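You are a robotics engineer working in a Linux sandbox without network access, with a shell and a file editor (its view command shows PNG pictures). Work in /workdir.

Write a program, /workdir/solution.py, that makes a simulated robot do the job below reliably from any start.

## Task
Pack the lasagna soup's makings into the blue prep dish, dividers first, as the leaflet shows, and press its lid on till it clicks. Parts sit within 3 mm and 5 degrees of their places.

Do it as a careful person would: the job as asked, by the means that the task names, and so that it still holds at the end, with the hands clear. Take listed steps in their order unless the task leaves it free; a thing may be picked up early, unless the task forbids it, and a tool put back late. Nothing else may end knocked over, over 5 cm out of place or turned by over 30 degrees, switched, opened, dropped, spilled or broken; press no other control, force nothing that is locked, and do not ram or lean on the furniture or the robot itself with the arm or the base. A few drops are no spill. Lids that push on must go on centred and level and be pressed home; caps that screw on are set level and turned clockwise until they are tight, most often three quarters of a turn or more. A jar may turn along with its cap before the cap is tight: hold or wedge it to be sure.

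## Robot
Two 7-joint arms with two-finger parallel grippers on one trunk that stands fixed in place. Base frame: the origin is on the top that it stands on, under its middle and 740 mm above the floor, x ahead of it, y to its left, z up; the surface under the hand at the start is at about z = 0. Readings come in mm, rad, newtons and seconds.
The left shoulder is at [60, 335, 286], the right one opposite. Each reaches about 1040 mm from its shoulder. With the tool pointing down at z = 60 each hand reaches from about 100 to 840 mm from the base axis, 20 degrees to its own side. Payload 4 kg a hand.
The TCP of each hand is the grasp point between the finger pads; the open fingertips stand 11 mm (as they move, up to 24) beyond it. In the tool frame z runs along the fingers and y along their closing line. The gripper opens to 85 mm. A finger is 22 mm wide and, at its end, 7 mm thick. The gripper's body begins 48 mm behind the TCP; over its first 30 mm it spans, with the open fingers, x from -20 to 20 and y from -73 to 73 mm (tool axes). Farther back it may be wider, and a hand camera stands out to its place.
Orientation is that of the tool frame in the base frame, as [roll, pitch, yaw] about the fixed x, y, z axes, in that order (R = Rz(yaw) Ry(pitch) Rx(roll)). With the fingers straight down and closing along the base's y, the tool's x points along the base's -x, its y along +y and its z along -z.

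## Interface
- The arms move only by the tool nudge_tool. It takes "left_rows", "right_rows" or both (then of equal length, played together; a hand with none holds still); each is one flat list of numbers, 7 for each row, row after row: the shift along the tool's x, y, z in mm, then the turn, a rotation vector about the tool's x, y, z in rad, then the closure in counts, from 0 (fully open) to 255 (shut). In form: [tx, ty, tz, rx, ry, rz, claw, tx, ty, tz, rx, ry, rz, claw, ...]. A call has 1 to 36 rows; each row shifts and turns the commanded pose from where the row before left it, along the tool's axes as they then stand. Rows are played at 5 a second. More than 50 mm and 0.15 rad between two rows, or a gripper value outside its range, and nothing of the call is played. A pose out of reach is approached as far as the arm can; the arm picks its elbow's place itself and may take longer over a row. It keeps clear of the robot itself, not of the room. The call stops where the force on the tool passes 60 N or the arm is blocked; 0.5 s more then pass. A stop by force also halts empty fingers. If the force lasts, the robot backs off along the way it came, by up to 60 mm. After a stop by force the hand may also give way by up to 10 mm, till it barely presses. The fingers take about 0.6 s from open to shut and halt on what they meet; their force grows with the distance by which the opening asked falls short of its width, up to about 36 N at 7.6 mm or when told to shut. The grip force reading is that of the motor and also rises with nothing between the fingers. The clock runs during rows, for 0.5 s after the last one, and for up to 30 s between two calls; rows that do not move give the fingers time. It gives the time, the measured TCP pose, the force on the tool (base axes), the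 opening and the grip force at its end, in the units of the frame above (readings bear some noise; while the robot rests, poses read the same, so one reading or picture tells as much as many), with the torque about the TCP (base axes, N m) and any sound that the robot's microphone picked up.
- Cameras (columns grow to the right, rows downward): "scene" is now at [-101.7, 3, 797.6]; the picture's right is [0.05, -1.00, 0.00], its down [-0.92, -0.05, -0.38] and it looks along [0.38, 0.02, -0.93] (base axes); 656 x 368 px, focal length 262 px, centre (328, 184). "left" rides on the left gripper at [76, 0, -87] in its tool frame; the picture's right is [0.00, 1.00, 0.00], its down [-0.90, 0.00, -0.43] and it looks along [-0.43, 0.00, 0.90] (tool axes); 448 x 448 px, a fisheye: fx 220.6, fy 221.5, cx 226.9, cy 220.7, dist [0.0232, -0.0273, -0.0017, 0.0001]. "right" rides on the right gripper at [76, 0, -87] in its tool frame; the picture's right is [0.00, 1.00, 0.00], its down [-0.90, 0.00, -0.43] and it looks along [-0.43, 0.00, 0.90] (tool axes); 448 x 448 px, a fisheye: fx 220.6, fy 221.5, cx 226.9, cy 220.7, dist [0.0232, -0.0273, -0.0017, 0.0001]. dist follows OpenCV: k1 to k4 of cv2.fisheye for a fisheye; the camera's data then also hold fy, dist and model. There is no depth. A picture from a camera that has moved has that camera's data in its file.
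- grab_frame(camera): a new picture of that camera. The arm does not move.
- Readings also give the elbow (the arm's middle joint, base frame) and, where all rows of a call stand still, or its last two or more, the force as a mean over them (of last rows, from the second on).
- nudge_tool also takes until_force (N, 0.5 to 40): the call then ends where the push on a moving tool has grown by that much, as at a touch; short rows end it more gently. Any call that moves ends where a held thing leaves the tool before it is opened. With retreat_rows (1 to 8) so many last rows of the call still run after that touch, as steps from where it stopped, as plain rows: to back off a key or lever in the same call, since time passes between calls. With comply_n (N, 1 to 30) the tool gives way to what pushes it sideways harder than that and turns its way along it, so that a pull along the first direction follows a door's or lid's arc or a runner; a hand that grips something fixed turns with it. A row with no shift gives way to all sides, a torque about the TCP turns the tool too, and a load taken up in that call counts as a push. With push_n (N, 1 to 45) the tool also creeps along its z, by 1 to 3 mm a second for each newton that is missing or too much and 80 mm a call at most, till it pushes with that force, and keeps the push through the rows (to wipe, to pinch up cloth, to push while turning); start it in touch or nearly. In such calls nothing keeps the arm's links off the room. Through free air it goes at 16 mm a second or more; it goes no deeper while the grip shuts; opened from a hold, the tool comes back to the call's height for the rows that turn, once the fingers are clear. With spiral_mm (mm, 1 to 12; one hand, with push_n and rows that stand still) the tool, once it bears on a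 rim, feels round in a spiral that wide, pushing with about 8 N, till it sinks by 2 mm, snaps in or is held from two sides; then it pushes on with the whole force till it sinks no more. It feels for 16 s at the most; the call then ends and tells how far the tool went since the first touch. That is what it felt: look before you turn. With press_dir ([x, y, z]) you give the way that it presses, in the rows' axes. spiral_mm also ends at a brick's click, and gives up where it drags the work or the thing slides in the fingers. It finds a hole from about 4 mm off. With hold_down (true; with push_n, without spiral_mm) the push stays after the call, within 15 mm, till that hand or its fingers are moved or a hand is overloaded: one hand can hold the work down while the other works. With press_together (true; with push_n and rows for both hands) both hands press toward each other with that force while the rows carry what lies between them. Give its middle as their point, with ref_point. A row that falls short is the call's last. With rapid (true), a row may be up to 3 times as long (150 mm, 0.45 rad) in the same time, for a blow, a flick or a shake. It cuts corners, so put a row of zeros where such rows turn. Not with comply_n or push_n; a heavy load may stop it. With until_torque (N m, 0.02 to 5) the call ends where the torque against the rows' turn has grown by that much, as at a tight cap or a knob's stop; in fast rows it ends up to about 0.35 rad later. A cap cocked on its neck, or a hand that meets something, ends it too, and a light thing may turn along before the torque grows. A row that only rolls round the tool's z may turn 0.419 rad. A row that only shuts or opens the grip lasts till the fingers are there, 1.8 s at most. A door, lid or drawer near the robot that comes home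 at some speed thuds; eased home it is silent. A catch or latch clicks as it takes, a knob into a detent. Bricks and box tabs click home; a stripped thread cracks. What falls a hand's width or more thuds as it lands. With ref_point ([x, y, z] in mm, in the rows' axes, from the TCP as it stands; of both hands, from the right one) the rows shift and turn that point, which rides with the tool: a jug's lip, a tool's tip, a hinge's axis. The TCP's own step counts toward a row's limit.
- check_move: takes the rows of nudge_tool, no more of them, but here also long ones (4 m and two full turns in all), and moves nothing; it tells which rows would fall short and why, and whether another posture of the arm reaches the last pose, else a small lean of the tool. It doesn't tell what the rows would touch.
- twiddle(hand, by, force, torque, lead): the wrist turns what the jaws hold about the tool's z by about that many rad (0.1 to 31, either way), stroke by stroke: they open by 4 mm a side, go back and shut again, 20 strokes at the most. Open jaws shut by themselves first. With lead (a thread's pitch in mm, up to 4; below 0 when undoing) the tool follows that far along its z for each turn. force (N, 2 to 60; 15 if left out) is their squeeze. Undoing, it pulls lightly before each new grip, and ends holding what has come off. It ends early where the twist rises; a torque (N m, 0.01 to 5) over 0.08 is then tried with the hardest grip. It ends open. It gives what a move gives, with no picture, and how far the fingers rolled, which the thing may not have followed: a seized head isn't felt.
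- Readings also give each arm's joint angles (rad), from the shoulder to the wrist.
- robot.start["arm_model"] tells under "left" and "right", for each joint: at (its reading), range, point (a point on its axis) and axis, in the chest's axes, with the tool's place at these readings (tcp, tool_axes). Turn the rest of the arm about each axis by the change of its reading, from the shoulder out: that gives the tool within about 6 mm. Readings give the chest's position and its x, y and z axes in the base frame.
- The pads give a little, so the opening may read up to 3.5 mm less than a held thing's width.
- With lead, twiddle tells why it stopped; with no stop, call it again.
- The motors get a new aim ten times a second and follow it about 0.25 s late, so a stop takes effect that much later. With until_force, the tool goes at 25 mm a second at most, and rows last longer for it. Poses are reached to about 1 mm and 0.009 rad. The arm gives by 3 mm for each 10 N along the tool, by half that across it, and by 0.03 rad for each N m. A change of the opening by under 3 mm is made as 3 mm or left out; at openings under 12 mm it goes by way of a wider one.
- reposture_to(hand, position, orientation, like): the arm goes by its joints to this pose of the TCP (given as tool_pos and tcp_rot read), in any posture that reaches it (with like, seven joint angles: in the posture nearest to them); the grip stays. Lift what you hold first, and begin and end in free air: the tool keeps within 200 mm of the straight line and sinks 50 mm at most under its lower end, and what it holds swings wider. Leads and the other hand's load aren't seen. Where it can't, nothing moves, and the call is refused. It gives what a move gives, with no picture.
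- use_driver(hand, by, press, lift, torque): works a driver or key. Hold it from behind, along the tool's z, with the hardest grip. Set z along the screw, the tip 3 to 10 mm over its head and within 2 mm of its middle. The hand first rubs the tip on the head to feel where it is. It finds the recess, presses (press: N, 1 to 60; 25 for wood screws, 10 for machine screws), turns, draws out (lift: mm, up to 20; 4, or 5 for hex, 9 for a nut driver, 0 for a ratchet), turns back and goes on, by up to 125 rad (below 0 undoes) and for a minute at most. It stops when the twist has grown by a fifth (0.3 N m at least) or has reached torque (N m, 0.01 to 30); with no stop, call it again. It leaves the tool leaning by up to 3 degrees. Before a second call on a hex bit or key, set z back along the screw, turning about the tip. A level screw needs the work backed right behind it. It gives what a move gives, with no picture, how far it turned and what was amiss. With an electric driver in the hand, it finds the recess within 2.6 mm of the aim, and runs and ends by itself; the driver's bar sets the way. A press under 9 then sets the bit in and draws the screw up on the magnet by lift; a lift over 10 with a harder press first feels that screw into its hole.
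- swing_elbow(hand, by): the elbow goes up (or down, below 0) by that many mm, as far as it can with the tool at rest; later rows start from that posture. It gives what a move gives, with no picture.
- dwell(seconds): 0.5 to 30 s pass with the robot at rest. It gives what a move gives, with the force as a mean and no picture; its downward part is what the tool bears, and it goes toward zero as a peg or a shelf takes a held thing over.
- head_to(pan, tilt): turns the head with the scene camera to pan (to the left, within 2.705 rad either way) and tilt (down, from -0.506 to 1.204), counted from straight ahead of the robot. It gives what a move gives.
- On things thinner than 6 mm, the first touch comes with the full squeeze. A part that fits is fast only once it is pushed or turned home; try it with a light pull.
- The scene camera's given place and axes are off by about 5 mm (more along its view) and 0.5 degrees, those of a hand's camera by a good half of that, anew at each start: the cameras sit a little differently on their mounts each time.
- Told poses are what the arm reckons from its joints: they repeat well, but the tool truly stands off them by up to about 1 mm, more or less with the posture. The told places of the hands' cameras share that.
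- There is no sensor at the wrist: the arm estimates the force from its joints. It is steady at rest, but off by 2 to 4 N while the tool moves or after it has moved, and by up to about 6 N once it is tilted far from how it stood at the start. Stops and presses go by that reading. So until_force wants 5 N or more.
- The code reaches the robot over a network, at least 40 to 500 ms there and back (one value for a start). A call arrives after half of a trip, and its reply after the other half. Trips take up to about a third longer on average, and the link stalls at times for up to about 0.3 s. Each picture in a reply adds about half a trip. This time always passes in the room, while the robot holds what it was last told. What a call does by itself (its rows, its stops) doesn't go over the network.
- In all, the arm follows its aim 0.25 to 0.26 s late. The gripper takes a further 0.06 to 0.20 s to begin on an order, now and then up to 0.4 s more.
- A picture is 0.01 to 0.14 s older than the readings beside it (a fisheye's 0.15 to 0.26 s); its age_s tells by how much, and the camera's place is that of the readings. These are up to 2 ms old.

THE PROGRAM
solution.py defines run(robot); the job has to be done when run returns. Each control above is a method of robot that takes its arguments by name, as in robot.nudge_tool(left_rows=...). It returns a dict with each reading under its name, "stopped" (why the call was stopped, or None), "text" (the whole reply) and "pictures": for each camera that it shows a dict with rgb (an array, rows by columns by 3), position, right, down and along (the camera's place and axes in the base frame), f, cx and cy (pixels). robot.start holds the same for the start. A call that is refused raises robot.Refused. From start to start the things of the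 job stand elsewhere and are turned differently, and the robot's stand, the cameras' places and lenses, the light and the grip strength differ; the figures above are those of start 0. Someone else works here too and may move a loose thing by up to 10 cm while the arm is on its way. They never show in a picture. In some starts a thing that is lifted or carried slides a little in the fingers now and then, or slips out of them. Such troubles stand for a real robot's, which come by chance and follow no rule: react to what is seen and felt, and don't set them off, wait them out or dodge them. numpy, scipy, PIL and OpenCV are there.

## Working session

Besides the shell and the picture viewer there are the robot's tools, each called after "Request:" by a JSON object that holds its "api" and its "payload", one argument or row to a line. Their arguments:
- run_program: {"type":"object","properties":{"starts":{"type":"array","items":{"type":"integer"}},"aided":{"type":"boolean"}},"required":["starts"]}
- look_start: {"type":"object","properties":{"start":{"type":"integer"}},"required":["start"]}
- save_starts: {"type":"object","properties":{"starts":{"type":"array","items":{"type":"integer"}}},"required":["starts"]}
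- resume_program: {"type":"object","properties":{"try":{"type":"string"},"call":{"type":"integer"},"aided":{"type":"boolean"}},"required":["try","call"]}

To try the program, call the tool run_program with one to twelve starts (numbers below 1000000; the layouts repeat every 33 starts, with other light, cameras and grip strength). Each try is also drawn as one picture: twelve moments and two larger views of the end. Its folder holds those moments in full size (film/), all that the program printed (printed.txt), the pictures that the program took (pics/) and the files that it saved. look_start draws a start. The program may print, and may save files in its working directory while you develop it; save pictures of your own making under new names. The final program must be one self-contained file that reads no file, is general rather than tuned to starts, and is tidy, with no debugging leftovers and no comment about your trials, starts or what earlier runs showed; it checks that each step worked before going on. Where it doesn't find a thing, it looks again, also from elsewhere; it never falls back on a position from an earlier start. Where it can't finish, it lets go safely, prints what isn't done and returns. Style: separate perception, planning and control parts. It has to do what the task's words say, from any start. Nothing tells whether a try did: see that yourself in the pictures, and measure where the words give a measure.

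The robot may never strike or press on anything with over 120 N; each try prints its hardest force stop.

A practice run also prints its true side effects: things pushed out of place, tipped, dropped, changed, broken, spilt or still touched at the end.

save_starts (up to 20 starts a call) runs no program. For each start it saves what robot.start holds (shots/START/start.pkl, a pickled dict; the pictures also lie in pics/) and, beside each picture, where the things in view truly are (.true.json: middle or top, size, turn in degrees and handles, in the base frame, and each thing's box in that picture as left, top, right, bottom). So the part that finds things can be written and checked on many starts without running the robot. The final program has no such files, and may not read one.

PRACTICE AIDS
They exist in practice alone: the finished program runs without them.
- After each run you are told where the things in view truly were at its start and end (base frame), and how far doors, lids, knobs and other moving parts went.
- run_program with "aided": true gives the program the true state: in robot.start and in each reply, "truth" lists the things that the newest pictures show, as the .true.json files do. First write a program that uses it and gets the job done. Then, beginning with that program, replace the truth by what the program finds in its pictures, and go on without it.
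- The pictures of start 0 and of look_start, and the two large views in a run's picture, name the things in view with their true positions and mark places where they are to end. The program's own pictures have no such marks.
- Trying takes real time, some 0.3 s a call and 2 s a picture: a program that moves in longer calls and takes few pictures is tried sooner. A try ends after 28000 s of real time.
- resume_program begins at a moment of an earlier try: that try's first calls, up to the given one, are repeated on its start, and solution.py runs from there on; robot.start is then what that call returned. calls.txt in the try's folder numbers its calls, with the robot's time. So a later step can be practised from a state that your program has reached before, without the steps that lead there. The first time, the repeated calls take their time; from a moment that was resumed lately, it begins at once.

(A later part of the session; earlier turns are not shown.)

```bash
cd /workdir; cat src/h_job.py
```

```text
# ======================================================================================================
# The job
# ======================================================================================================

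TRIES = 10
LOOKOUTS = [(330, 230), (330, -230), (150, 400), (150, 60), (200, -400), (520, 400), (520, -400), (560, 0), (720, 100)]
ALLOWED = (1.9, 2.3, 2.8)  # how far a part may seem from its place, at first and later; the measure errs a little
WELL_TURNED = np.radians(3.5)
IN_GROOVES = 4.5  # a divider that seems this near to its place is held there by its grooves


def good_enough(part, miss, allowed):
    return miss is not None and miss[0] < (IN_GROOVES if part.is_divider else allowed) and miss[1] < WELL_TURNED


@dataclass
class Load:
    """A part in a hand."""
    part: Thing
    hand: str
    grip: np.ndarray  # the tool's pose in the part's frame
    fingers: Handling | Clasp
    source: np.ndarray = None  # where it may be put back
    place: np.ndarray = None  # its pose in the dish, the way round that suits the arm


class Job:
    def __init__(self, robot):
        self.kit, self.body = Kit(), Body(robot)
        self.planner = Planner(self.body.arms, self.kit, self.body.posture)
        self.eyes = Eyes(self.body, self.kit, robot.start["pictures"])
        self.load = None

    def do(self):
        self.survey()
        self.insist(self.inspect_dish, self.kit.dish)
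        for part in self.kit.parts:
            self.insist(self.pack, part)
        self.insist(self.close, self.kit.lid)

    def insist(self, step, thing):
        """Repeat a step till it works."""
        for _ in range(TRIES):
            try:
                return step(thing)
            except Setback as setback:
                print(f"{thing.name}: {setback}")
                self.let_go()
        raise Unfinished(f"too many setbacks with the {thing.name}")

    # ---- Getting about

    def travel(self, hand, posture):
        """Bring an arm to a posture by the first route that the robot accepts; False where there is none."""
        balls, carried = hand_balls(min(self.body.gap(hand), OPEN)), []
        if self.load and self.load.hand == hand:
            balls, carried = np.vstack([balls, load_balls(self.load.part, self.load.grip)]), [self.load.part]
        for refusals in range(4):
            if np.abs(posture - self.body.posture(hand)).max() < 0.01:
                return True
            route = next(itertools.islice(self.planner.routes(hand, posture, balls, carried), refusals, None), None)
            if route is None:
                break
            if all(self.body.swing(hand, stop) for stop in route):
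                return True
        return False

    def park(self, hand):
        parked = self.planner.parked(hand)
        if np.abs(parked - self.body.posture(hand))[[1, 3, 5]].max() > 0.1:
            self.body.rise(hand, CARRY)
            self.travel(hand, parked)

    def bring(self, hand, posture):
        """Bring an arm to a posture, with the other one out of its way."""
        self.body.rise(hand, CARRY)
        self.park(other(hand))
        return self.travel(hand, posture)

    def stand(self, highs, lows, balls, costs=0.0, hands=HANDS, ignore=()):
        """Bring a hand to one of the high poses, from which it can go on to the low one; gives hand and index."""
        for hand, index, posture in self.planner.stands(highs, lows, costs, hands, balls, ignore)[:6]:
            if self.bring(hand, posture):
                return hand, index
        raise Setback("no hand gets there")

    def hover(self, poses, costs=0.0):
        """Bring the load over one of the poses of the tool; gives its index."""
        load = self.load
        return self.stand(overhead(poses), np.array(poses), hand_balls(load.fingers.width + 4), costs,
                          [load.hand], [load.part, *self.kit.filled_dish()])[1]

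    # ---- Looking

    def survey(self):
        for hand in (*HANDS, HANDS[0]):
            self.park(hand)
        self.body.turn_head(0.0, 1.05)
        views = [self.eyes.look("scene"), *self.eyes.first_views]
        self.eyes.search([thing for thing in self.kit.things if not thing.is_divider], views)
        if self.kit.leaflet.pose is None:
            self.eyes.search([self.kit.leaflet], [self.examine(flat_pose(330, 0), 400)])

    def examine(self, spot, height, turns=12):
        """A view of a spot from above, by whichever hand gets there most easily, in one of so many even turns."""
        leans = [(yaw_of(spot) + FULL_TURN * k / turns, lean) for k in range(turns) for lean in (0.0, -0.3, 0.3, -0.6)]
        poses = np.array([tool_pose([*spot[:2, 3], 0], *lean) @ pose_of((-45, 0, -height)) for lean in leans])
        hand, _ = self.stand(poses, poses, hand_balls(OPEN), [4 * abs(lean) for _, lean in leans])
        self.body.grip(hand, OPEN)
        self.body.settle()
        return self.eyes.look(hand)

    def views_of(self, spots, height):
        """Yield views of those of the spots that a hand gets to."""
        for spot in spots:
            with suppress(Setback):
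                yield self.examine(spot, height)

    def overviews(self, last):
        """Yield views of the whole table, beginning where a thing was last."""
        spots = [flat_pose(*spot) for spot in LOOKOUTS]
        if last is not None:
            spots.sort(key=lambda spot: apart(spot, last)[0])
            yield from self.views_of([last], 260)
        for hand in HANDS:
            self.park(hand)
        yield self.eyes.look("scene")
        yield from self.views_of(spots, 330)

    def find(self, part):
        """Look for a part, any way up: around where it was, then all over the table. Doubtful sightings count last."""
        last, tried, sightings = part.pose, [], []
        for view in self.overviews(last):
            spots = self.eyes.suspects(part, view)[:3]
            if last is not None:
                spots = sorted([*spots, at_height(last, 0)], key=lambda spot: apart(spot, at_height(last, 0))[0] or 110)
            for spot in spots:
                if all(apart(spot, done)[0] > 40 for done in tried):
                    tried.append(spot)
                    sightings += filter(None, [self.locate(part, spot)])
                merit, pose = max(sightings, key=lambda sighting: sighting[0], default=(0.0, None))
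                if merit > max(0.75 - 0.05 * len(tried), GLIMPSED):
                    return self.kit.rest_on(part, pose)
        if not sightings:
            raise Unfinished(f"the {part.name} is nowhere to be seen")
        self.kit.rest_on(part, max(sightings, key=lambda sighting: sighting[0])[1])

    def locate(self, part, spot):
        """Look at a spot from three sides; gives (merit, pose) if the part lies there."""
        views = list(self.views_of([shifted(spot, offset) for offset in circle(60, 0, 3)], 180))
        if views and apart(spot, self.kit.dish.pose)[0] < 130:
            self.eyes.follow(self.kit.dish, min(views, key=lambda view: apart(view.pose, self.kit.dish.pose)[0]))
        return self.eyes.locate(part, views, spot) if len(views) > 1 else None

    def inspect_dish(self, dish):
        """Measure the dish and learn which way round it stands; gives the view of it."""
        overviews = self.overviews(dish.pose)
        for _ in range(6):
            before = dish.pose
            view = None if before is None else self.examine(before, 160, 4)
            if view is None or not self.eyes.follow(dish, view):
                if not any(self.eyes.search([dish], [view]) for view in overviews):
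                    raise Unfinished("the dish is nowhere to be seen")
            elif apart(dish.pose, before)[0] < 40 and self.eyes.orient(dish, view):
                return view
        raise Setback("it cannot be made out")

    # ---- Taking

    def fetch(self, part):
        """Get a part into a hand, held as it is to go into the dish."""
        for _ in range(6):
            part.attempts += 1
            if part.pose is None or part.lost:
                self.find(part)
            with suppress(Moved):
                plan = self.approach(part) if self.kit.lies_well(part) and part.attempts % 5 else None
                if plan:
                    return self.take(part, plan, self.confirm(part, plan.hand, plan.source))
                self.rescue(part)
                if part.is_divider:
                    return self.hand_over()
                self.set_down()
        raise Setback("it does not stay where it was seen")

    def confirm(self, part, hand, expected):
        """The pose of a part that lies well, as the hand over it sees it; it has to be about the expected one."""
        self.body.settle()
        view = self.eyes.look(hand)
        part.lost = not (self.eyes.follow(part, view) and self.eyes.orient(part, view))
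        pose = part.nearest_alike(part.pose, expected)
        distance, angle = apart(pose, expected)
        if part.lost or distance > 20 or angle > 0.2:
            raise Moved("it is not where it was seen")
        return pose

    def approach(self, part):
        """Bring a hand over a part, by the best plan that the robot can follow; None where there is none."""
        for plan in self.planner.plans(part)[:10]:
            if self.bring(plan.hand, plan.posture):
                self.body.grip(plan.hand, plan.opening)
                if self.body.can_reach(plan.hand, plan.source @ plan.grip):
                    return plan
        return None

    def take(self, part, plan, source):
        """Go down to a part, make sure that it is between the fingers, grip and lift it."""
        body, hand, target = self.body, plan.hand, source @ plan.grip
        body.line(hand, at_height(target, body.aim[hand][2, 3]))
        seen = self.eyes.measure(part, self.eyes.look(hand), source) if body.feel(hand, target) else None
        if seen is None or apart(seen, source)[0] > 5:
            body.rise(hand, CARRY)
            raise Moved("it is not between the fingers")
        part.pose = source = at_height(seen, source[2, 3])
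        if apart(source @ plan.grip, body.tool(hand))[0] > 1:
            body.line(hand, source @ plan.grip)
        self.lift(Load(part, hand, plan.grip, HANDLING[part.shape], source if self.kit.in_dish(part) is None else None))

    def lift(self, load, height=CARRY):
        self.body.grip(load.hand, load.fingers.squeeze)
        self.load = load
        self.check_grip()
        self.body.rise(load.hand, height)
        self.check_grip()

    def holds(self):
        """Whether the load is still in the fingers. If not, it is noted as lost under the hand."""
        load, gap = self.load, self.body.gap(self.load.hand)
        if max(load.fingers.squeeze + 1.5, load.fingers.width - 5) < gap < load.fingers.width + 4:
            return True
        self.load, load.part.lost = None, True
        load.part.pose = flat_pose(*(self.body.tool(load.hand) @ inverse(load.grip))[:2, 3])
        self.body.grip(load.hand, min(gap + 6, OPEN))
        return False

    def check_grip(self):
        if not self.holds():
            raise Setback("it is not in the fingers")

    def release(self):
        body, load, self.load = self.body, self.load, None
        load.part.pose = body.tool(load.hand) @ inverse(load.grip)
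        body.grip(load.hand, body.gap(load.hand) + (12 if load.part.is_divider else 4))
        body.rise(load.hand, CARRY)

    # ---- Things that lie awkwardly

    def rescue(self, part):
        """Take a part in whichever way a hand gets to it. Where none does, drag it clear for the next try."""
        body = self.body
        for clasp in CLASPS[part.shape]:
            grips, costs = loose_grips(part, clasp)
            picks = part.pose @ grips
            try:
                hand, index = self.stand(backed_off(picks, 110), picks, clasp.balls, costs, ignore=[part])
            except Setback:
                continue
            body.grip(hand, clasp.opening)
            if self.kit.lies_well(part):
                picks = self.confirm(part, hand, part.pose) @ grips
            part.tried_grips += (grips[index],)
            body.line(hand, backed_off(picks[index], 70))
            body.feel(hand, picks[index])
            if apart(body.tool(hand), picks[index])[0] > 3:
                body.line(hand, backed_off(picks[index], 110))
                break
            return self.lift(Load(part, hand, grips[index], clasp), CARRY + 40)
        part.lost = True
        self.drag(part, self.planner.roomier(part))
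        raise Setback("there was no room for the fingers")

    def set_down(self):
        """Put the load back where it was, or else on a free spot, as upright as can be."""
        body, load = self.body, self.load
        here = body.tool(load.hand)[:2, 3]
        poses = list(self.planner.resting_poses(load.part, load.grip, load.fingers.width + 4, here))
        costs = [9.0] * len(poses)
        if load.source is not None:
            poses, costs = [*poses, load.source], [*costs, 0.0]
        pose = poses[self.hover(np.array(poses) @ load.grip, costs)]
        self.check_grip()
        body.line(load.hand, at_height(pose @ load.grip, body.aim[load.hand][2, 3]))
        body.feel(load.hand, shifted(pose @ load.grip, -Z))
        self.release()
        self.kit.rest_on(load.part, pose)
        load.part.lost = not self.kit.lies_well(load.part)

    def hand_over(self):
        """Let the other hand take the held divider by its top, unless it is held by it."""
        body, load, part = self.body, self.load, self.load.part
        if lean_of(load.grip) < 0.7:
            return
        giver, taker = load.hand, other(load.hand)
        for pose, grip, giving, taking in self.planner.meetings(part, giver, load.grip)[:6]:
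            if self.bring(giver, giving) and body.line(giver, pose @ load.grip):
                self.check_grip()
                part.pose = pose
                body.grip(taker, HANDOVER_OPENING)
                if self.travel(taker, taking) and body.feel(taker, pose @ grip):
                    break
                body.line(taker, backed_off(body.aim[taker], 110))
        else:
            raise Setback("the hands do not meet")
        body.grip(taker, HANDLING[part.shape].squeeze)
        self.load = Load(part, taker, grip, HANDLING[part.shape])
        body.grip(giver, load.fingers.width + 24)
        body.line(giver, backed_off(body.aim[giver], 70))
        self.check_grip()

    def drag(self, part, target, by_wall=0.0):
        """Press on a part with the fingers shut and drag it to the target; gives the hand."""
        body, heights = self.body, np.arange(0.0, 160)
        above = at_height(part.pose @ part.middle, 0)[:3, 3] + heights[:, None] * Z
        top = heights[np.min([solid.gaps(above) for solid in part.bodies()], 0) < 0.5].max()
        path = [at_height(target @ flat_pose(*stop), top - 5 + fingertip(0))
                for stop in dragging(part, target, by_wall)]
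        turns = np.array([tool_pose((0, 0, 0), turn) for turn in (np.pi / 2, -np.pi / 2, 0, np.pi)])
        hand, index = self.stand(overhead(path[0] @ turns), path[0] @ turns, hand_balls(0), [0, 0, 2, 2],
                                 ignore=[part, *self.kit.filled_dish()])
        body.grip(hand, 0)
        body.line(hand, overhead([path[0] @ turns[index]])[0])
        if body.feel(hand, shifted(path[0] @ turns[index], Z * 8)):
            for stop in path:
                body.line(hand, stop @ turns[index], 3.0)
        body.rise(hand, CARRY)
        return hand

    # ---- Putting into the dish

    def carry(self, part):
        """Take a part and bring it over the dish."""
        self.fetch(part)
        load, places = self.load, places_for(part)
        load.place = places[self.hover([release_pose(part, self.kit.dish.pose @ place, load.grip) for place in places])]

    def line_up(self):
        """Bring the load just over its place, going by pictures of it and of the dish; gives where to let it go."""
        body, load, dish = self.body, self.load, self.kit.dish
        for _ in range(7):
            body.settle()
            self.check_grip()
            view = self.eyes.look(load.hand)
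            grip = self.eyes.measure_grip(load.part, view, load.grip)
            if grip is None:
                raise Setback("it has shifted in the fingers")
            load.grip = grip
            if not self.eyes.follow(dish, view, load) and not self.eyes.search([dish], [view, self.eyes.look("scene")]):
                raise Setback("the dish is not to be seen")
            target = release_pose(load.part, dish.pose @ load.place, grip)
            near = ready_pose(load.part, target, grip)
            distance, angle = apart(near, body.tool(load.hand))
            if distance < 2.0 and angle < 0.015:
                return target
            distance = apart(at_height(near, 0), at_height(body.tool(load.hand), 0))[0]
            if distance > 12 or angle > 0.1:
                body.rise(load.hand, CARRY)
            if distance > 25 or angle > 0.25:
                self.hover([target])
            elif not (body.line(load.hand, at_height(near, body.aim[load.hand][2, 3])) and body.feel(load.hand, near)):
                raise Setback("something is in the way over the dish")
        raise Setback("it does not come to lie over its place")

    def lower(self, beyond):
        """Lower the load to where it is let go, and feel `beyond` that for the dish."""
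        body, hand = self.body, self.load.hand
        for _ in range(3):
            target = self.line_up()
            body.line(hand, at_height(target, body.aim[hand][2, 3]))
            body.feel(hand, shifted(target, -Z * beyond))
            if body.tool(hand)[2, 3] < target[2, 3] + 3.5:
                return
            body.rise(hand, CARRY)
        raise Setback("it does not go in")

    def thread(self):
        """Slide the held divider down its grooves to the dish's floor."""
        body, load = self.body, self.load
        for _ in range(4):
            target = self.line_up()
            *steps, last = threading(load.part, target, load.grip)
            if all(body.feel(load.hand, step) for step in steps):
                body.feel(load.hand, last, FIRM)
            self.check_grip()
            if body.tool(load.hand)[2, 3] < target[2, 3] + 2.5:
                return
            self.square()
        raise Setback("it does not go in")

    def square(self):
        """Press the held divider's lower edge on the dish's rim, so that it sits level in the fingers again."""
        body, load, dish = self.body, self.load, self.kit.dish
        aside = Y if load.part.shape == "long" else X
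        on_rim = dish.pose @ pose_of(77.5 * aside + (RIM - FLOOR) * Z) @ load.place
        body.rise(load.hand, CARRY + 15)
        body.line(load.hand, at_height(on_rim @ load.grip, CARRY + 15))
        if not body.feel(load.hand, shifted(on_rim @ load.grip, -Z * 9), FIRM):
            load.grip = inverse(on_rim) @ body.tool(load.hand)
        body.line(load.hand, shifted(body.aim[load.hand], Z * 9))

    def pack(self, part):
        """Bring a part to its place from wherever it is."""
        if part.pose is None or part.lost:
            self.find(part)
        if part.packed or self.kit.in_own_compartment(part):
            part.packed = True
            for neighbour in self.kit.parts[:self.kit.parts.index(part) + 1]:
                if neighbour.shape == part.shape:
                    self.correct(neighbour)
            return
        self.carry(part)
        hand = self.load.hand
        if part.is_divider:
            self.thread()
        else:
            self.lower(0.0 if HANDLING[part.shape].lowest_tips else 2.0)
        self.release()
        part.pose, part.packed = self.kit.goal(part), True
        self.correct(part, hand)

    def misplacement(self, part, view):
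        """How far a packed part lies from its place, as a distance and an angle; None if it isn't seen there."""
        seen = self.eyes.measure_in_dish(part, view) if self.eyes.follow(self.kit.dish, view) else None
        if seen is None:
            return None
        part.pose = part.nearest_alike(seen, self.kit.goal(part))
        return apart(part.pose, self.kit.goal(part))

    def look_at_place(self, part, hand=None):
        """The misplacement of a packed part, as seen by a hand that is over it, or else from other sides."""
        if hand:
            self.body.grip(hand, OPEN)
        miss = hand and self.misplacement(part, self.eyes.look(hand))
        for height in (130, 200):
            miss = miss or self.misplacement(part, self.examine(self.kit.goal(part), height, 4))
        if not miss:
            part.packed, part.lost = False, True
            raise Setback(f"the {part.name} is not at its place")
        return miss

    def correct(self, part, hand=None):
        """Make sure that a packed part lies at its place; drag it there if need be."""
        for allowed in np.repeat(ALLOWED, 2):
            miss = self.look_at_place(part, hand)
            if good_enough(part, miss, allowed):
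                return
            if part.is_divider:
                break
            goal = self.kit.dish.pose @ (part.place if part.period else pose_of(part.place[:3, 3]))
            hand = self.drag(part, goal, wall_beside(part, part.place) * (miss[1] > WELL_TURNED))
        part.packed, part.lost = False, True
        raise Setback(f"the {part.name} stays beside its place")

    def check_contents(self):
        """Look over the whole dish and mend what is amiss; mending may shift a neighbour, so look again after it."""
        for allowed in (*ALLOWED[1:], ALLOWED[-1]):
            view = self.inspect_dish(self.kit.dish)
            amiss = [part for part in self.kit.parts
                     if not (part.packed and good_enough(part, self.misplacement(part, view), allowed))]
            if not amiss:
                return
            for part in amiss:
                self.insist(self.pack, part)

    def close(self, lid):
        """Check the dish's contents, set the lid on and press it till it clicks."""
        body = self.body
        if lid.lost:
            self.find(lid)
        if lid.pose is not None and lid.pose[2, 3] > FLOOR:
            self.rescue(lid)
            self.set_down()
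        self.check_contents()
        self.carry(lid)
        hand = self.load.hand
        body.heard = ""
        self.lower(0.0)
        for force in (40.0, 45.0, 45.0):
            if not body.snapped():
                body.press(hand, force)
        self.release()
        if not body.snapped():
            raise Setback("it does not click")
        lid.pose, lid.packed = self.kit.goal(lid), True
        body.grip(hand, OPEN)

    # ---- Giving up a try

    def let_go(self):
        """Put down what is held and bring the hands up."""
        body = self.body
        body.settle()
        if self.load and self.holds():
            part = self.load.part
            with suppress(Setback):
                self.set_down()
            if self.load and self.holds():
                body.feel(self.load.hand, at_height(body.aim[self.load.hand], 20))
                self.release()
            part.lost = True
        for hand in HANDS:
            body.rise(hand, CARRY)

    def withdraw(self):
        self.let_go()
        for hand in HANDS:
            self.body.rise(hand, CARRY + 60)


def run(robot):
    job = Job(robot)
    try:
        job.do()
    except (Unfinished, Setback, robot.Refused) as trouble:
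        left = [thing.name for thing in (*job.kit.parts, job.kit.lid) if not thing.packed]
        print(f"Not finished: {trouble}. Not in place: {', '.join(left)}.")
    else:
        print("All is packed and the lid is on.")
    job.withdraw()
```

```bash
cd /workdir; ls runs/052_start424/pics/*.png | xargs -n1 basename | tr '\n' ' '; ls runs/052_start424/film; cat src/f_plan.py
```

```text
000_left.png 000_right.png 000_scene.png 006_scene.png 011_right.png 022_left.png 026_left.png 037_left.png 040_left.png 044_left.png 047_left.png 074_left.png 077_left.png 081_left.png 084_left.png 104_left.png 107_left.png 110_left.png 114_left.png 137_left.png 140_left.png 143_left.png 146_left.png 161_left.png 164_left.png 167_left.png 171_left.png 184_left.png 187_left.png 191_left.png 194_left.png 216_right.png 220_right.png 229_right.png 239_left.png 243_left.png 247_left.png 252_left.png 256_left.png 266_left.png 270_left.png 289_right.png 292_right.png 297_right.png 301_right.png 308_right.png 315_left.png 334_right.png 337_right.png 343_right.png 347_right.png 353_right.png 360_right.png 363_right.png 368_right.png 372_right.png 379_right.png 384_right.png 387_right.png 392_right.png 396_right.png 403_right.png 408_right.png 412_right.png 415_right.png 420_right.png 424_right.png 431_right.png 434_right.png 439_right.png 442_right.png 447_right.png 452_right.png 00_0s.png
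01_25s.png
02_61s.png
03_87s.png
04_112s.png
05_166s.png
06_218s.png
07_302s.png
08_374s.png
09_462s.png
10_644s.png
11_697s.png

# ======================================================================================================
# Planning: grips, postures and routes
# ======================================================================================================

CARRY = 135.0  # the TCP's height between things
PARKED = np.array([0.2, -0.2, 0.0, 0.65, 0.0, 1.3])  # the hand stands high over its own side
TWISTS = np.array([0.0, -0.35, 0.35, -0.8, 0.8, -1.2, 1.2])
SLOPE_DRIFT = 18.0  # per rad of slope, how far the underside of a thing moves on as it comes to lie flat
HANDOVER_OPENING = 44.0
PAD_GIVE = 1.0  # how far a dragged part stays behind the pads
PITCHES = (0.0, -0.15, 0.15, -0.3, 0.3, -0.45, 0.45, -0.6, 0.6)


@dataclass(frozen=True)
class Handling:
    """How a shape is taken: always across its y, from above."""
    width: float  # between the pads
    opening: float  # on the way down to it
    squeeze: float  # the opening asked while it is held
    tips: float  # the fingertips' height over its underside
    offsets: tuple = (0.0,)  # where along its x it may be taken
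    lowest_tips: float = 0.0  # in the dish the fingertips must stay this high, for want of room beside it
    pitches: tuple = PITCHES  # how far the tool may lean along it
    slope: float = 0.0  # it is let go with one end lower by this angle


HANDLING = {
    "long": Handling(4, 30, 0, 26, (0, -25, 50, -50)),
    "short": Handling(4, 30, 0, 28, (30, -30, 42, -42)),
    "sausage": Handling(25, 39, 21, 17.3, lowest_tips=RIM + 1, pitches=(0.0,), slope=0.1),
    "noodles": Handling(50, 68, 44, 16, (0, -20, 20), lowest_tips=RIM - 4.5),
    "onion": Handling(54.5, 72, 50, 32),
    "spinach": Handling(54.5, 72, 50, 32),
    "lid": Handling(KNOB, 56, 0, LID_TOP + 3)}


@dataclass(frozen=True)
class Clasp:
    """A way to take a thing that lies anyhow: towards its middle, from the sides that rolls, spins and pitches give."""
    width: float
    opening: float
    squeeze: float
    depths: tuple  # how far the fingertips go beyond its middle
    offsets: tuple = (0.0,)
    rolls: tuple = (0.0,)
    pitches: tuple = (0.0, -0.3, 0.3, -0.6, 0.6)
    spins: tuple = (0.0, np.pi)

    @property
    def balls(self):
        """The hand's balls, and a row of them between the pads, where nothing else may be."""
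        across = np.arange(-self.opening / 2, self.opening / 2, 4)
        return np.vstack([hand_balls(self.opening), [(0, y, fingertip(self.opening) - 3, 1.5) for y in across]])


def divider_clasps(offsets):
    by_edges = [Clasp(48, opening, 43, (8, 4.5, 1.4), (40, -40, 15, -15, 60, -60), (-np.pi / 2, np.pi / 2), (0,))
                for opening in (64, 55)]
    return [Clasp(4, 30, 0, (-3,), offsets, (0, np.pi)), *by_edges]


ALL_ROUND = tuple(np.arange(8) * np.pi / 4)
ANY_PITCH = tuple(np.arange(-3, 3.1, 0.3))
TUB_CLASPS = [Clasp(53.5, opening, 47.5, (6, -6), pitches=ANY_PITCH, spins=ALL_ROUND) for opening in (72, 60)] \
    + [Clasp(42, opening, 36, (-6, -14), rolls=(np.pi / 2,), pitches=ANY_PITCH) for opening in (58, 47)]
CLASPS = {
    "long": divider_clasps((0, -25, 50, -50)),
    "short": divider_clasps((30, -30, 42, -42)),
    "sausage": [Clasp(28, opening, 23.5, (6, 2, -2), (0, -18, 18, -34, 34), (0, -0.35, 0.35, -0.7, 0.7))
                for opening in (46, 35)],
    "noodles": [clasp for more in (18, 6) for clasp in (
        Clasp(50, 50 + more, 44, (2, -6), (0, -22, 22, -42, 42)),
        Clasp(26, 26 + more, 20, (-6, -14), (0, -22, 22, -42, 42), (-np.pi / 2, np.pi / 2)))],
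    "onion": TUB_CLASPS,
    "spinach": TUB_CLASPS,
    "lid": [Clasp(KNOB, 56, 0, (0,), pitches=(0, -0.25, 0.25), spins=ALL_ROUND)]}


@dataclass
class Plan:
    """One way to take a part for the dish."""
    hand: str
    grip: np.ndarray  # the tool's pose in the part's frame
    source: np.ndarray  # the part's pose, turned as the grip needs it
    posture: np.ndarray  # the arm's, over it at carrying height
    opening: float


def lean_of(tool):
    """The angle between the tool's z and straight down."""
    return np.arccos(np.clip(-tool[..., 2, 2], -1, 1))


def overhead(tools):
    """Tool poses raised to carrying height."""
    return np.array([at_height(tool, max(tool[2, 3], CARRY)) for tool in tools])


def backed_off(tools, by):
    return np.asarray(tools) @ pose_of(-Z * by)


def places_for(part):
    """A part's pose in the dish, in each of the ways round that serve."""
    return [part.place @ flat_pose(0, 0, 0, turn) for turn in np.arange(0, 6, part.period or HALF_TURN)]


def grips_for(part):
    """Tool poses in the part's frame, and how awkward each is."""
    handling, grips, costs = HANDLING[part.shape], [], []
    flips = (0.0, np.pi) if part.period == FULL_TURN else (0.0,)
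    for offset, pitch, flip in itertools.product(handling.offsets, handling.pitches, flips):
        tips = handling.tips + (11 * abs(np.sin(pitch)) if part.shape == "lid" else 0)
        grips.append(tool_pose((offset, 0, tips), flip, pitch) @ pose_of(-Z * fingertip(handling.width)))
        costs.append(abs(offset) / 60 + 6 * abs(pitch) + (0.4 if pitch else 0))
    return np.array(grips), np.array(costs)


def loose_grips(part, clasp):
    """Tool poses in the frame of a part that lies anyhow, which come from above, and how awkward each is."""
    grips, costs, lowest = [], [], moved(part.pose, part.corners)[:, 2].min()
    tips = box_points((-11, 11), np.array([-1, 1]) * (clasp.width / 2 + 7), [fingertip(clasp.width)])
    choices = itertools.product(clasp.depths, clasp.offsets, clasp.rolls, clasp.pitches, clasp.spins)
    for depth, offset, roll, pitch, spin in choices:
        towards = part.middle @ pose_of(rotvec=X * roll) @ tool_pose((offset, 0, 0), spin, pitch)
        grip = towards @ pose_of(Z * (depth - tips[0, 2]))
        if lean_of(part.pose @ grip) < 1.05 and moved(part.pose @ grip, tips)[:, 2].min() > lowest:
            grips.append(grip)
            costs.append(2 * lean_of(part.pose @ grip) + 2.5 * max(lean_of(grip) - 0.6, 0)
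                         + clasp.depths.index(depth) + 0.3 * clasp.offsets.index(offset)
                         + sum(np.allclose(grip, tried) for tried in part.tried_grips))
    return np.array(grips).reshape(-1, 4, 4), np.array(costs)


def release_pose(part, goal, grip):
    """Where the tool lets a part go: with the part on its place, or as near over it as the fingers get."""
    handling = HANDLING[part.shape]
    tool = goal @ pose_of(-X * SLOPE_DRIFT * handling.slope, -Y * handling.slope) @ grip
    lean = abs(tool[2, 0])
    lowest_tips = DIVIDER_TOP - 4 if part.period == ROUND and lean > 0.1 else handling.lowest_tips
    tips = (tool @ [0, 0, fingertip(handling.width), 1])[2] - 11 * lean
    return shifted(tool, Z * max(lowest_tips - tips, 0))


def ready_pose(part, target, grip):
    """The tool straight over `target`, with the part just clear of the dish's rim."""
    underside = moved(target @ inverse(grip), part.solids[0].points)[:, 2].min()
    return shifted(target, Z * (RIM + 7 - underside))


def threading(part, target, grip):
    """Tool poses that lead a divider into its grooves: a corner dips in and feels for its wall, the other follows."""
    goal, way = target @ inverse(grip), np.sign(grip[0, 3]) or 1.0
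    hinge, tilt = pose_of((way * part.size[0] / 2, 0, 11)), way * 16 / part.size[0]
    steps = ((-2.5, RIM + 4, tilt), (-2.5, RIM - 11, tilt), (2.5, RIM - 11, tilt),
             (1.2, RIM - 15, 0), (0.8, FLOOR - 2, 0))
    return [goal @ pose_of((way * along, 0, height - FLOOR)) @ hinge @ pose_of(rotvec=Y * pitch) @ inverse(hinge) @ grip
            for along, height, pitch in steps]


def dragging(part, target, by_wall):
    """Where, in the target's frame, pads that press on a part have to go in turn to drag it to the target.

    They end a little too far, for they give. A sausage is kept sliding to and fro along itself, lest it roll.
    With `by_wall`, the part is first squared up against the wall that stands that far along y.
    """
    here = (inverse(target) @ part.pose @ part.middle)[:2, 3]
    path = [here]
    for y in (by_wall, 0.0) if by_wall else [0.0]:
        count = int(np.ceil(abs(y - here[1]) / 2.5))
        if part.shape != "sausage":
            path += [np.array([0, y])] * bool(y)
        elif abs(y - here[1]) > 1.2:
            path += [np.array([6 * (-1) ** k, here[1] + (y - here[1]) * min((k + 0.5) / count, 1)])
                     for k in range(count + 1)]
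        here = path[-1]
    return [*path, np.clip(-here, -PAD_GIVE, PAD_GIVE)]


def wall_beside(part, place):
    """How far along its y a part has to go from its place to bear on the nearest wall or divider."""
    sides = np.sign(place[1, 3]) * np.array([2 + part.size[1] / 2 - 1.5, 75 - part.size[1] / 2 + 1.5]) - place[1, 3]
    return min(sides, key=abs) * place[1, 1]


def load_balls(part, grip):
    """Balls in the tool frame along the edges of a held part."""
    length, width, height = part.size
    xs, ys = (np.linspace(-side / 2, side / 2, int(side // 40) + 2) for side in (length, width))
    points = moved(inverse(grip), box_points(xs, ys, (4, height - 4)))
    return np.column_stack([points, np.full(len(points), 4.0)])


class Planner:
    """Finds postures and routes that keep clear of the robot, the table and all that is known to stand on it."""

    def __init__(self, arms, kit, posture_of):
        self.arms, self.kit, self.posture_of = arms, kit, posture_of

    def parked(self, hand):
        return np.append(PARKED, np.clip(self.posture_of(hand)[6], -2.6, 2.6))

    def clearance(self, hand, postures, balls, idle=None, ignore=()):
        """For each posture, the room left around the arm and `balls`; `idle` is the other arm's posture."""
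        arm = self.arms[hand]
        tools, joints, _ = arm.forward(postures)
        spots = [(a + s * (b - a), r) for a, b, r in links(joints) for s in (0.25, 0.5, 0.75, 1.0)]
        centres = np.concatenate([np.stack([c for c, _ in spots], 1),
                                  balls[:, :3] @ tools[:, :3, :3].transpose(0, 2, 1) + tools[:, None, :3, 3]], 1)
        radii = np.concatenate([[r for _, r in spots], balls[:, 3]])
        room = centres[..., 2] + 4

        idle = self.posture_of(other(hand)) if idle is None else idle
        idle_tool, idle_joints, _ = self.arms[other(hand)].forward(idle)
        rods = [Rod(*link) for link in links(idle_joints[0])] + [Rod(idle_joints[0, 6], idle_tool[0, :3, 3], 100)]
        for rod in (*rods, self.arms[other(hand)].pedestal, *TRUNK):
            room = np.minimum(room, rod.gaps(centres) - 6)
        room[:, 4:] = np.minimum(room[:, 4:], arm.pedestal.gaps(centres[:, 4:]) - 6)

        for thing in self.kit.known(ignore):
            near = np.linalg.norm(centres - thing.pose[:3, 3], axis=-1) < np.linalg.norm(thing.size) + 130
            for body in thing.bodies():
                room[near] = np.minimum(room[near], body.gaps(centres[near]) - (10 if thing is self.kit.leaflet else 0))
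        if self.kit.leaflet.pose is not None:  # a wall may stand right behind it
            room[:, 3:] = np.minimum(room[:, 3:], 115 - moved(inverse(self.kit.leaflet.pose), centres[:, 3:])[..., 1])
        return (room - radii).min(1)

    def postures_for(self, hand, highs, lows, balls, ignore=()):
        """Postures (poses by twists) at the high poses, from which the tool gets to the low ones, and their costs."""
        arm, count = self.arms[hand], len(lows)
        highs, lows = np.repeat(highs, len(TWISTS), 0), np.repeat(lows, len(TWISTS), 0)
        high, usable = arm.solve(highs, np.tile(TWISTS, count))
        costs = np.full(len(lows), np.inf)
        if usable.any():
            low, arrived = arm.refine(high[usable], lows[usable])
            room, play = np.inf, np.inf
            for postures in (high[usable], (high[usable] + low) / 2, (high[usable] + 4 * low) / 5, low):
                room = np.minimum(room, self.clearance(hand, postures, balls, self.parked(other(hand)), ignore))
                play = np.minimum(play, np.minimum(arm.play(postures), postures[:, 3] - 0.2))
            cost = 0.6 * np.abs(low[:, 2]) + 8 * np.maximum(0.22 - play, 0) + 0.1 * np.maximum(20 - room, 0)
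            costs[usable] = np.where(arrived & (room > -1) & (play > 0.05), cost, np.inf)
        return high.reshape(count, -1, 7), costs.reshape(count, -1)

    def effort(self, hand, postures):
        """The cost of bringing an arm to postures, and the other one out of its way."""
        return 0.15 * (np.abs(postures - self.posture_of(hand)).max(-1)
                       + np.abs(self.parked(other(hand)) - self.posture_of(other(hand))).max())

    def stands(self, highs, lows, costs, hands, balls, ignore):
        """(hand, index of the pose, posture) to bring a hand to one of the high poses, the best first."""
        options = []
        for hand in hands if len(lows) else ():
            postures, cost = self.postures_for(hand, highs, lows, balls, ignore)
            cost = cost + self.effort(hand, postures) + np.reshape(costs, (-1, 1))
            options += [(cost[i, k] + 0.5 * rank, hand, i, postures[i, k]) for i in range(len(lows))
                        for rank, k in enumerate(np.argsort(cost[i])[:3]) if np.isfinite(cost[i, k])]
        return [option for _, *option in sorted(options, key=lambda option: option[0])]

    def plans(self, part):
        """Ways to take a part that lies well, with which it can be brought to its place; the best first."""
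        handling, (grips, awkward) = HANDLING[part.shape], grips_for(part)
        opening = handling.opening if self.kit.in_dish(part) is None else handling.width + 8
        sources = [part.pose @ flat_pose(0, 0, 0, a) for a in np.arange(0, 6, part.period or np.pi / 6)]
        picks = np.array([source @ grip for grip in grips for source in sources])
        goals = [self.kit.dish.pose @ place for place in places_for(part)]
        puts = np.array([release_pose(part, goal, grip) for grip in grips for goal in goals])
        options = []
        for hand in HANDS:
            first, first_cost = self.postures_for(hand, overhead(picks), picks, hand_balls(opening), [part])
            last, last_cost = self.postures_for(hand, overhead(puts), puts, hand_balls(handling.width + 4),
                                                [part, *self.kit.filled_dish()])
            first, last = (q.reshape(len(grips), -1, 7) for q in (first, last))
            costs = awkward[:, None, None] + last_cost.reshape(len(grips), 1, -1) \
                + (first_cost.reshape(len(grips), -1) + self.effort(hand, first))[:, :, None] \
                + 0.15 * np.abs(first[:, :, None] - last[:, None]).max(-1)
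            for g, s in itertools.product(range(len(grips)), range(len(sources))):
                table = costs[g, s * len(TWISTS):(s + 1) * len(TWISTS)].min(1)
                posture = first[g, s * len(TWISTS) + table.argmin()]
                options.append((table.min(), Plan(hand, grips[g], sources[s], posture, opening)))
        return [plan for cost, plan in sorted(options, key=lambda option: option[0]) if np.isfinite(cost)]

    def free_spots(self, part, near):
        """Places on the table, among the things of the job, that have room for a part; the best first."""
        firsts = [thing for thing in self.kit.things if thing.first_pose is not None]
        among = ConvexHull([thing.first_pose[:2, 3] for thing in firsts]).equations
        spots = box_points(np.arange(200, 620, 30), np.arange(-420, 421, 30), [5])
        bodies = [block(*thing.size).at(thing.pose) for thing in self.kit.known([part])] \
            + [block(190, 180, 12).at(thing.first_pose) for thing in firsts if thing.shape == "sausage"]
        room = np.min([body.gaps(spots) for body in bodies], 0)
        outside = np.maximum(spots[:, :2] @ among[:, :2].T + among[:, 2], 0).max(1)
        costs = 3 * np.maximum(max(part.size) / 2 + 45 - room, 0) + 0.3 * np.linalg.norm(spots[:, :2] - near, axis=1) \
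            + 0.3 * np.abs(np.linalg.norm(spots, axis=1) - 430) + outside
        return spots[np.argsort(costs), :2]

    def resting_poses(self, part, grip, gap, near):
        """Poses in which to set a held part down on a free spot, as upright as the tool can lean."""
        attitude = pose_of(rotvec=unit(np.cross(Z, grip[:3, 2])) * max(lean_of(grip) - 0.85, 0)) @ inverse(part.middle)
        balls = hand_balls(gap)
        lowest = min(moved(attitude, part.corners)[:, 2].min(),
                     (moved(attitude @ grip, balls[:, :3])[:, 2] - balls[:, 3]).min())
        return np.array([flat_pose(*spot, -lowest, yaw) @ attitude
                         for spot in self.free_spots(part, near)[:12:3] for yaw in ALL_ROUND])

    def roomier(self, part):
        """A flat pose to drag a part straight to, in which a hand gets to it; else one in the freest direction."""
        bodies = [body for thing in self.kit.known([part]) for body in thing.bodies()]
        skin = moved(part.pose, np.vstack([part.corners * [share, 1, 1] for share in np.linspace(0.1, 1, 10)]))
        yaw = yaw_of(self.kit.dish.pose if part.period == ROUND else part.pose)
        here = flat_pose(*(part.pose @ part.middle)[:2, 3], 0, yaw)
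        spare = [0, 0, 0, 4 if self.kit.in_dish(part) is None else 0]

        def crowding(shift, margin=2.0):
            return sum(np.maximum(margin - body.gaps(skin + shift), 0).sum() for body in bodies)
        ways, most, freest = circle(1, 0, 16) @ here[:3, :3].T, 1.1 * crowding(0) + 3, here
        for distance in range(8, 170, 8):
            ways = [way for way in ways if crowding(distance * way) < most]
            ways.sort(key=lambda way: crowding(distance * way, 40))
            for clasp in CLASPS[part.shape] if ways else ():
                grips, costs = loose_grips(part, clasp)
                picks = part.pose @ grips[np.argsort(lean_of(part.pose @ grips) + 0.01 * costs)[:24]]
                picks = np.reshape([shifted(pick, distance * way) for way in ways for pick in picks], (-1, 4, 4))
                for _, index, _ in self.stands(backed_off(picks, 110), picks, 0.0, HANDS, clasp.balls + spare, [part]):
                    return shifted(here, (distance + 4 * (part.attempts % 3)) * ways[index * len(ways) // len(picks)])
                freest = shifted(here, distance * ways[0] / 2)
        return freest

    def meetings(self, part, giver, held):
        """(the part's pose, the other hand's grip, both postures) to hand a divider over in the air, the best first."""
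        taker, inwards = other(giver), -np.sign(self.arms[giver].shoulder[1])
        giving, taking = hand_balls(OPEN), hand_balls(HANDOVER_OPENING)
        spot = [*self.free_spots(part, (400, 0))[0], 210]
        poses = np.array([pose_of(spot, turn) @ inverse(part.middle)
                          for turn in Rotation.random(600, random_state=0).as_rotvec()])
        options = []
        for grip in grips_for(part)[0]:
            between = np.linalg.norm(moved(held, giving[:, :3])[:, None] - moved(grip, taking[:, :3]), axis=2)
            room = (between - giving[:, 3:] - taking[:, 3]).min()
            gives, takes = (poses @ held)[:, :3, 2], (poses @ grip)[:, :3, 2]
            from_own_sides = (gives[:, 1] * inwards > 0.3) & (takes[:, 1] * inwards < -0.3)
            some = poses[(gives[:, 2] < 0.1) & (takes[:, 2] < 0.1) & from_own_sides]
            if room > 0 and lean_of(grip) < 0.01 and len(some):
                first, first_cost = self.postures_for(giver, backed_off(some @ held, 60), some @ held, giving, [part])
                last, last_cost = self.postures_for(taker, backed_off(some @ grip, 110), some @ grip, taking, [part])
                options += [(a.min() + b.min() - 0.1 * min(room, 25), pose, grip, p[a.argmin()], q[b.argmin()])
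                            for pose, p, a, q, b in zip(some, first, first_cost, last, last_cost)]
        return [option for cost, *option in sorted(options, key=lambda option: option[0]) if np.isfinite(cost)]

    def routes(self, hand, goal, balls, ignore=()):
        """Yield lists of postures that lead the arm to `goal` with room to spare, the shortest first."""
        arm, start = self.arms[hand], self.posture_of(hand)
        needed = min(15.0, self.clearance(hand, np.array([start, goal]), balls, ignore=ignore).min() - 2)
        lifts = [np.array([0, -up, 0, fold, 0, up - fold, 0]) for up, fold in
                 ((0.12, 0), (0.25, 0), (0.3, 0.25), (0.45, 0), (0.5, 0.4), (0.7, 0.3), (0.35, -0.35), (0.6, -0.6))]
        ways = [[], [np.append(start[:6], goal[6])], [np.append(goal[:6], start[6])]]
        for lift in lifts:
            ways += [[(start + goal) / 2 + lift], [start + lift], [goal + lift], [start + lift, goal + lift]]
        ways = [np.array([start, *way, goal]) for way in ways]
        for way in sorted(ways, key=lambda way: np.abs(np.diff(way, axis=0)).max(1).sum() + 0.3 * len(way)):
            path = np.vstack([np.linspace(a, b, int(np.abs(b - a).max() / 0.04) + 2) for a, b in zip(way, way[1:])])
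            if arm.play(way[1:]).min() > 0.03 and self.clearance(hand, path, balls, ignore=ignore).min() >= needed:
                yield [stop for a, b in zip(way, way[1:]) for stop in self.legs(arm, a, b)]

    def legs(self, arm, start, end):
        """Split a joint move into legs on which the tool strays little from the straight line."""
        tcp = arm.forward(np.linspace(start, end, 12))[0][:, :3, 3]
        if segment_gaps(tcp, tcp, tcp[0], tcp[-1]).max() < 130 and tcp[:, 2].min() > min(tcp[0, 2], tcp[-1, 2]) - 30:
            return [end]
        return self.legs(arm, start, (start + end) / 2) + self.legs(arm, (start + end) / 2, end)
```

```bash
cd /workdir; python - <<'E'
import cv2, numpy as np
d='runs/052_start424/pics/'
names='022_left 026_left 037_left 040_left 074_left 077_left 104_left 107_left 137_left 140_left 161_left 164_left 184_left 187_left 216_right 239_left'.split()
ims=[]
for n in names:
    im=cv2.imread(d+n+'.png'); im=cv2.resize(im,(400,400)); cv2.putText(im,n,(5,18),0,0.6,(0,255,255),2); ims.append(im)
cv2.imwrite('/tmp/m424.png',np.vstack([np.hstack(ims[i:i+4]) for i in range(0,16,4)]))
E
cut -c1-100 runs/052_start424/calls.txt | sed -n 75,230p | awk '{printf "%s:%s:%s  ", $1,$2,substr($4,1,5)} END {print ""}'
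```

```text
75:134.2:nudge  76:139.9:nudge  77:142.9:nudge  78:144.0:nudge  79:145.1:dwell  80:147.2:repos  81:148.5:nudge  82:149.6:dwell  83:149.6:grab_  84:151.9:repos  85:152.9:dwell  86:153.0:grab_  87:154.9:repos  88:155.9:dwell  89:156.0:grab_  90:157.9:repos  91:159.0:dwell  92:159.0:grab_  93:164.7:repos  94:166.3:nudge  95:167.4:nudge  96:170.8:nudge  97:172.0:nudge  98:173.7:nudge  99:176.2:nudge  100:181.4:repos  101:183.1:nudge  102:184.1:nudge  103:189.0:nudge  104:190.3:nudge  105:192.1:nudge  106:194.4:nudge  107:195.5:dwell  108:197.4:repos  109:199.0:nudge  110:200.0:dwell  111:200.1:grab_  112:202.2:repos  113:203.3:dwell  114:203.3:grab_  115:205.2:repos  116:206.3:dwell  117:206.3:grab_  118:208.2:repos  119:209.2:dwell  120:209.2:grab_  121:217.5:repos  122:218.7:nudge  123:219.8:nudge  124:223.1:nudge  125:224.4:nudge  126:225.7:nudge  127:227.4:nudge  128:229.9:dwell  129:230.8:nudge  130:232.6:repos  131:233.9:nudge  132:235.0:dwell  133:235.0:grab_  134:237.2:repos  135:238.2:dwell  136:238.3:grab_  137:240.1:repos  138:241.1:dwell  139:241.1:grab_  140:243.0:repos  141:244.0:dwell  142:244.1:grab_  143:249.3:repos  144:250.6:nudge  145:251.8:nudge  146:255.2:nudge  147:256.4:nudge  148:258.1:nudge  149:260.8:dwell  150:261.7:nudge  151:263.4:repos  152:264.6:nudge  153:265.6:dwell  154:265.6:grab_  155:267.8:repos  156:268.9:dwell  157:268.9:grab_  158:270.7:repos  159:271.8:dwell  160:271.8:grab_  161:273.7:repos  162:274.7:dwell  163:274.8:grab_  164:279.6:repos  165:280.9:nudge  166:282.3:nudge  167:285.8:nudge  168:287.6:nudge  169:290.5:nudge  170:298.5:repos  171:300.0:nudge  172:302.1:nudge  173:312.0:repos  174:317.3:nudge  175:318.6:nudge  176:319.8:nudge  177:321.3:nudge  178:324.8:repos  179:334.5:repos  180:335.5:dwell  181:335.6:grab_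  182:336.7:nudge  183:338.2:nudge  184:339.2:dwell  185:339.3:grab_  186:340.4:nudge  187:341.7:nudge  188:342.9:nudge  189:344.2:nudge  190:346.6:nudge  191:348.3:nudge  192:350.2:nudge  193:351.8:nudge  194:351.8:grab_  195:353.5:nudge  196:356.4:repos  197:358.3:repos  198:360.8:repos  199:363.1:repos  200:364.5:nudge  201:364.5:check  202:365.6:dwell  203:365.6:grab_  204:367.5:repos  205:367.5:check  206:368.6:dwell  207:368.6:grab_  208:369.9:nudge  209:373.9:nudge  210:373.9:grab_  211:375.4:nudge  212:377.3:nudge  213:380.2:repos  214:381.3:dwell  215:381.3:grab_  216:382.4:nudge  217:384.0:nudge  218:385.1:dwell  219:385.1:grab_  220:386.4:nudge  221:387.8:nudge  222:388.7:nudge  223:389.8:nudge  224:392.2:nudge  225:393.8:nudge  226:395.7:nudge  227:397.4:nudge  228:397.5:grab_  229:404.7:repos  230:406.1:nudge  
```

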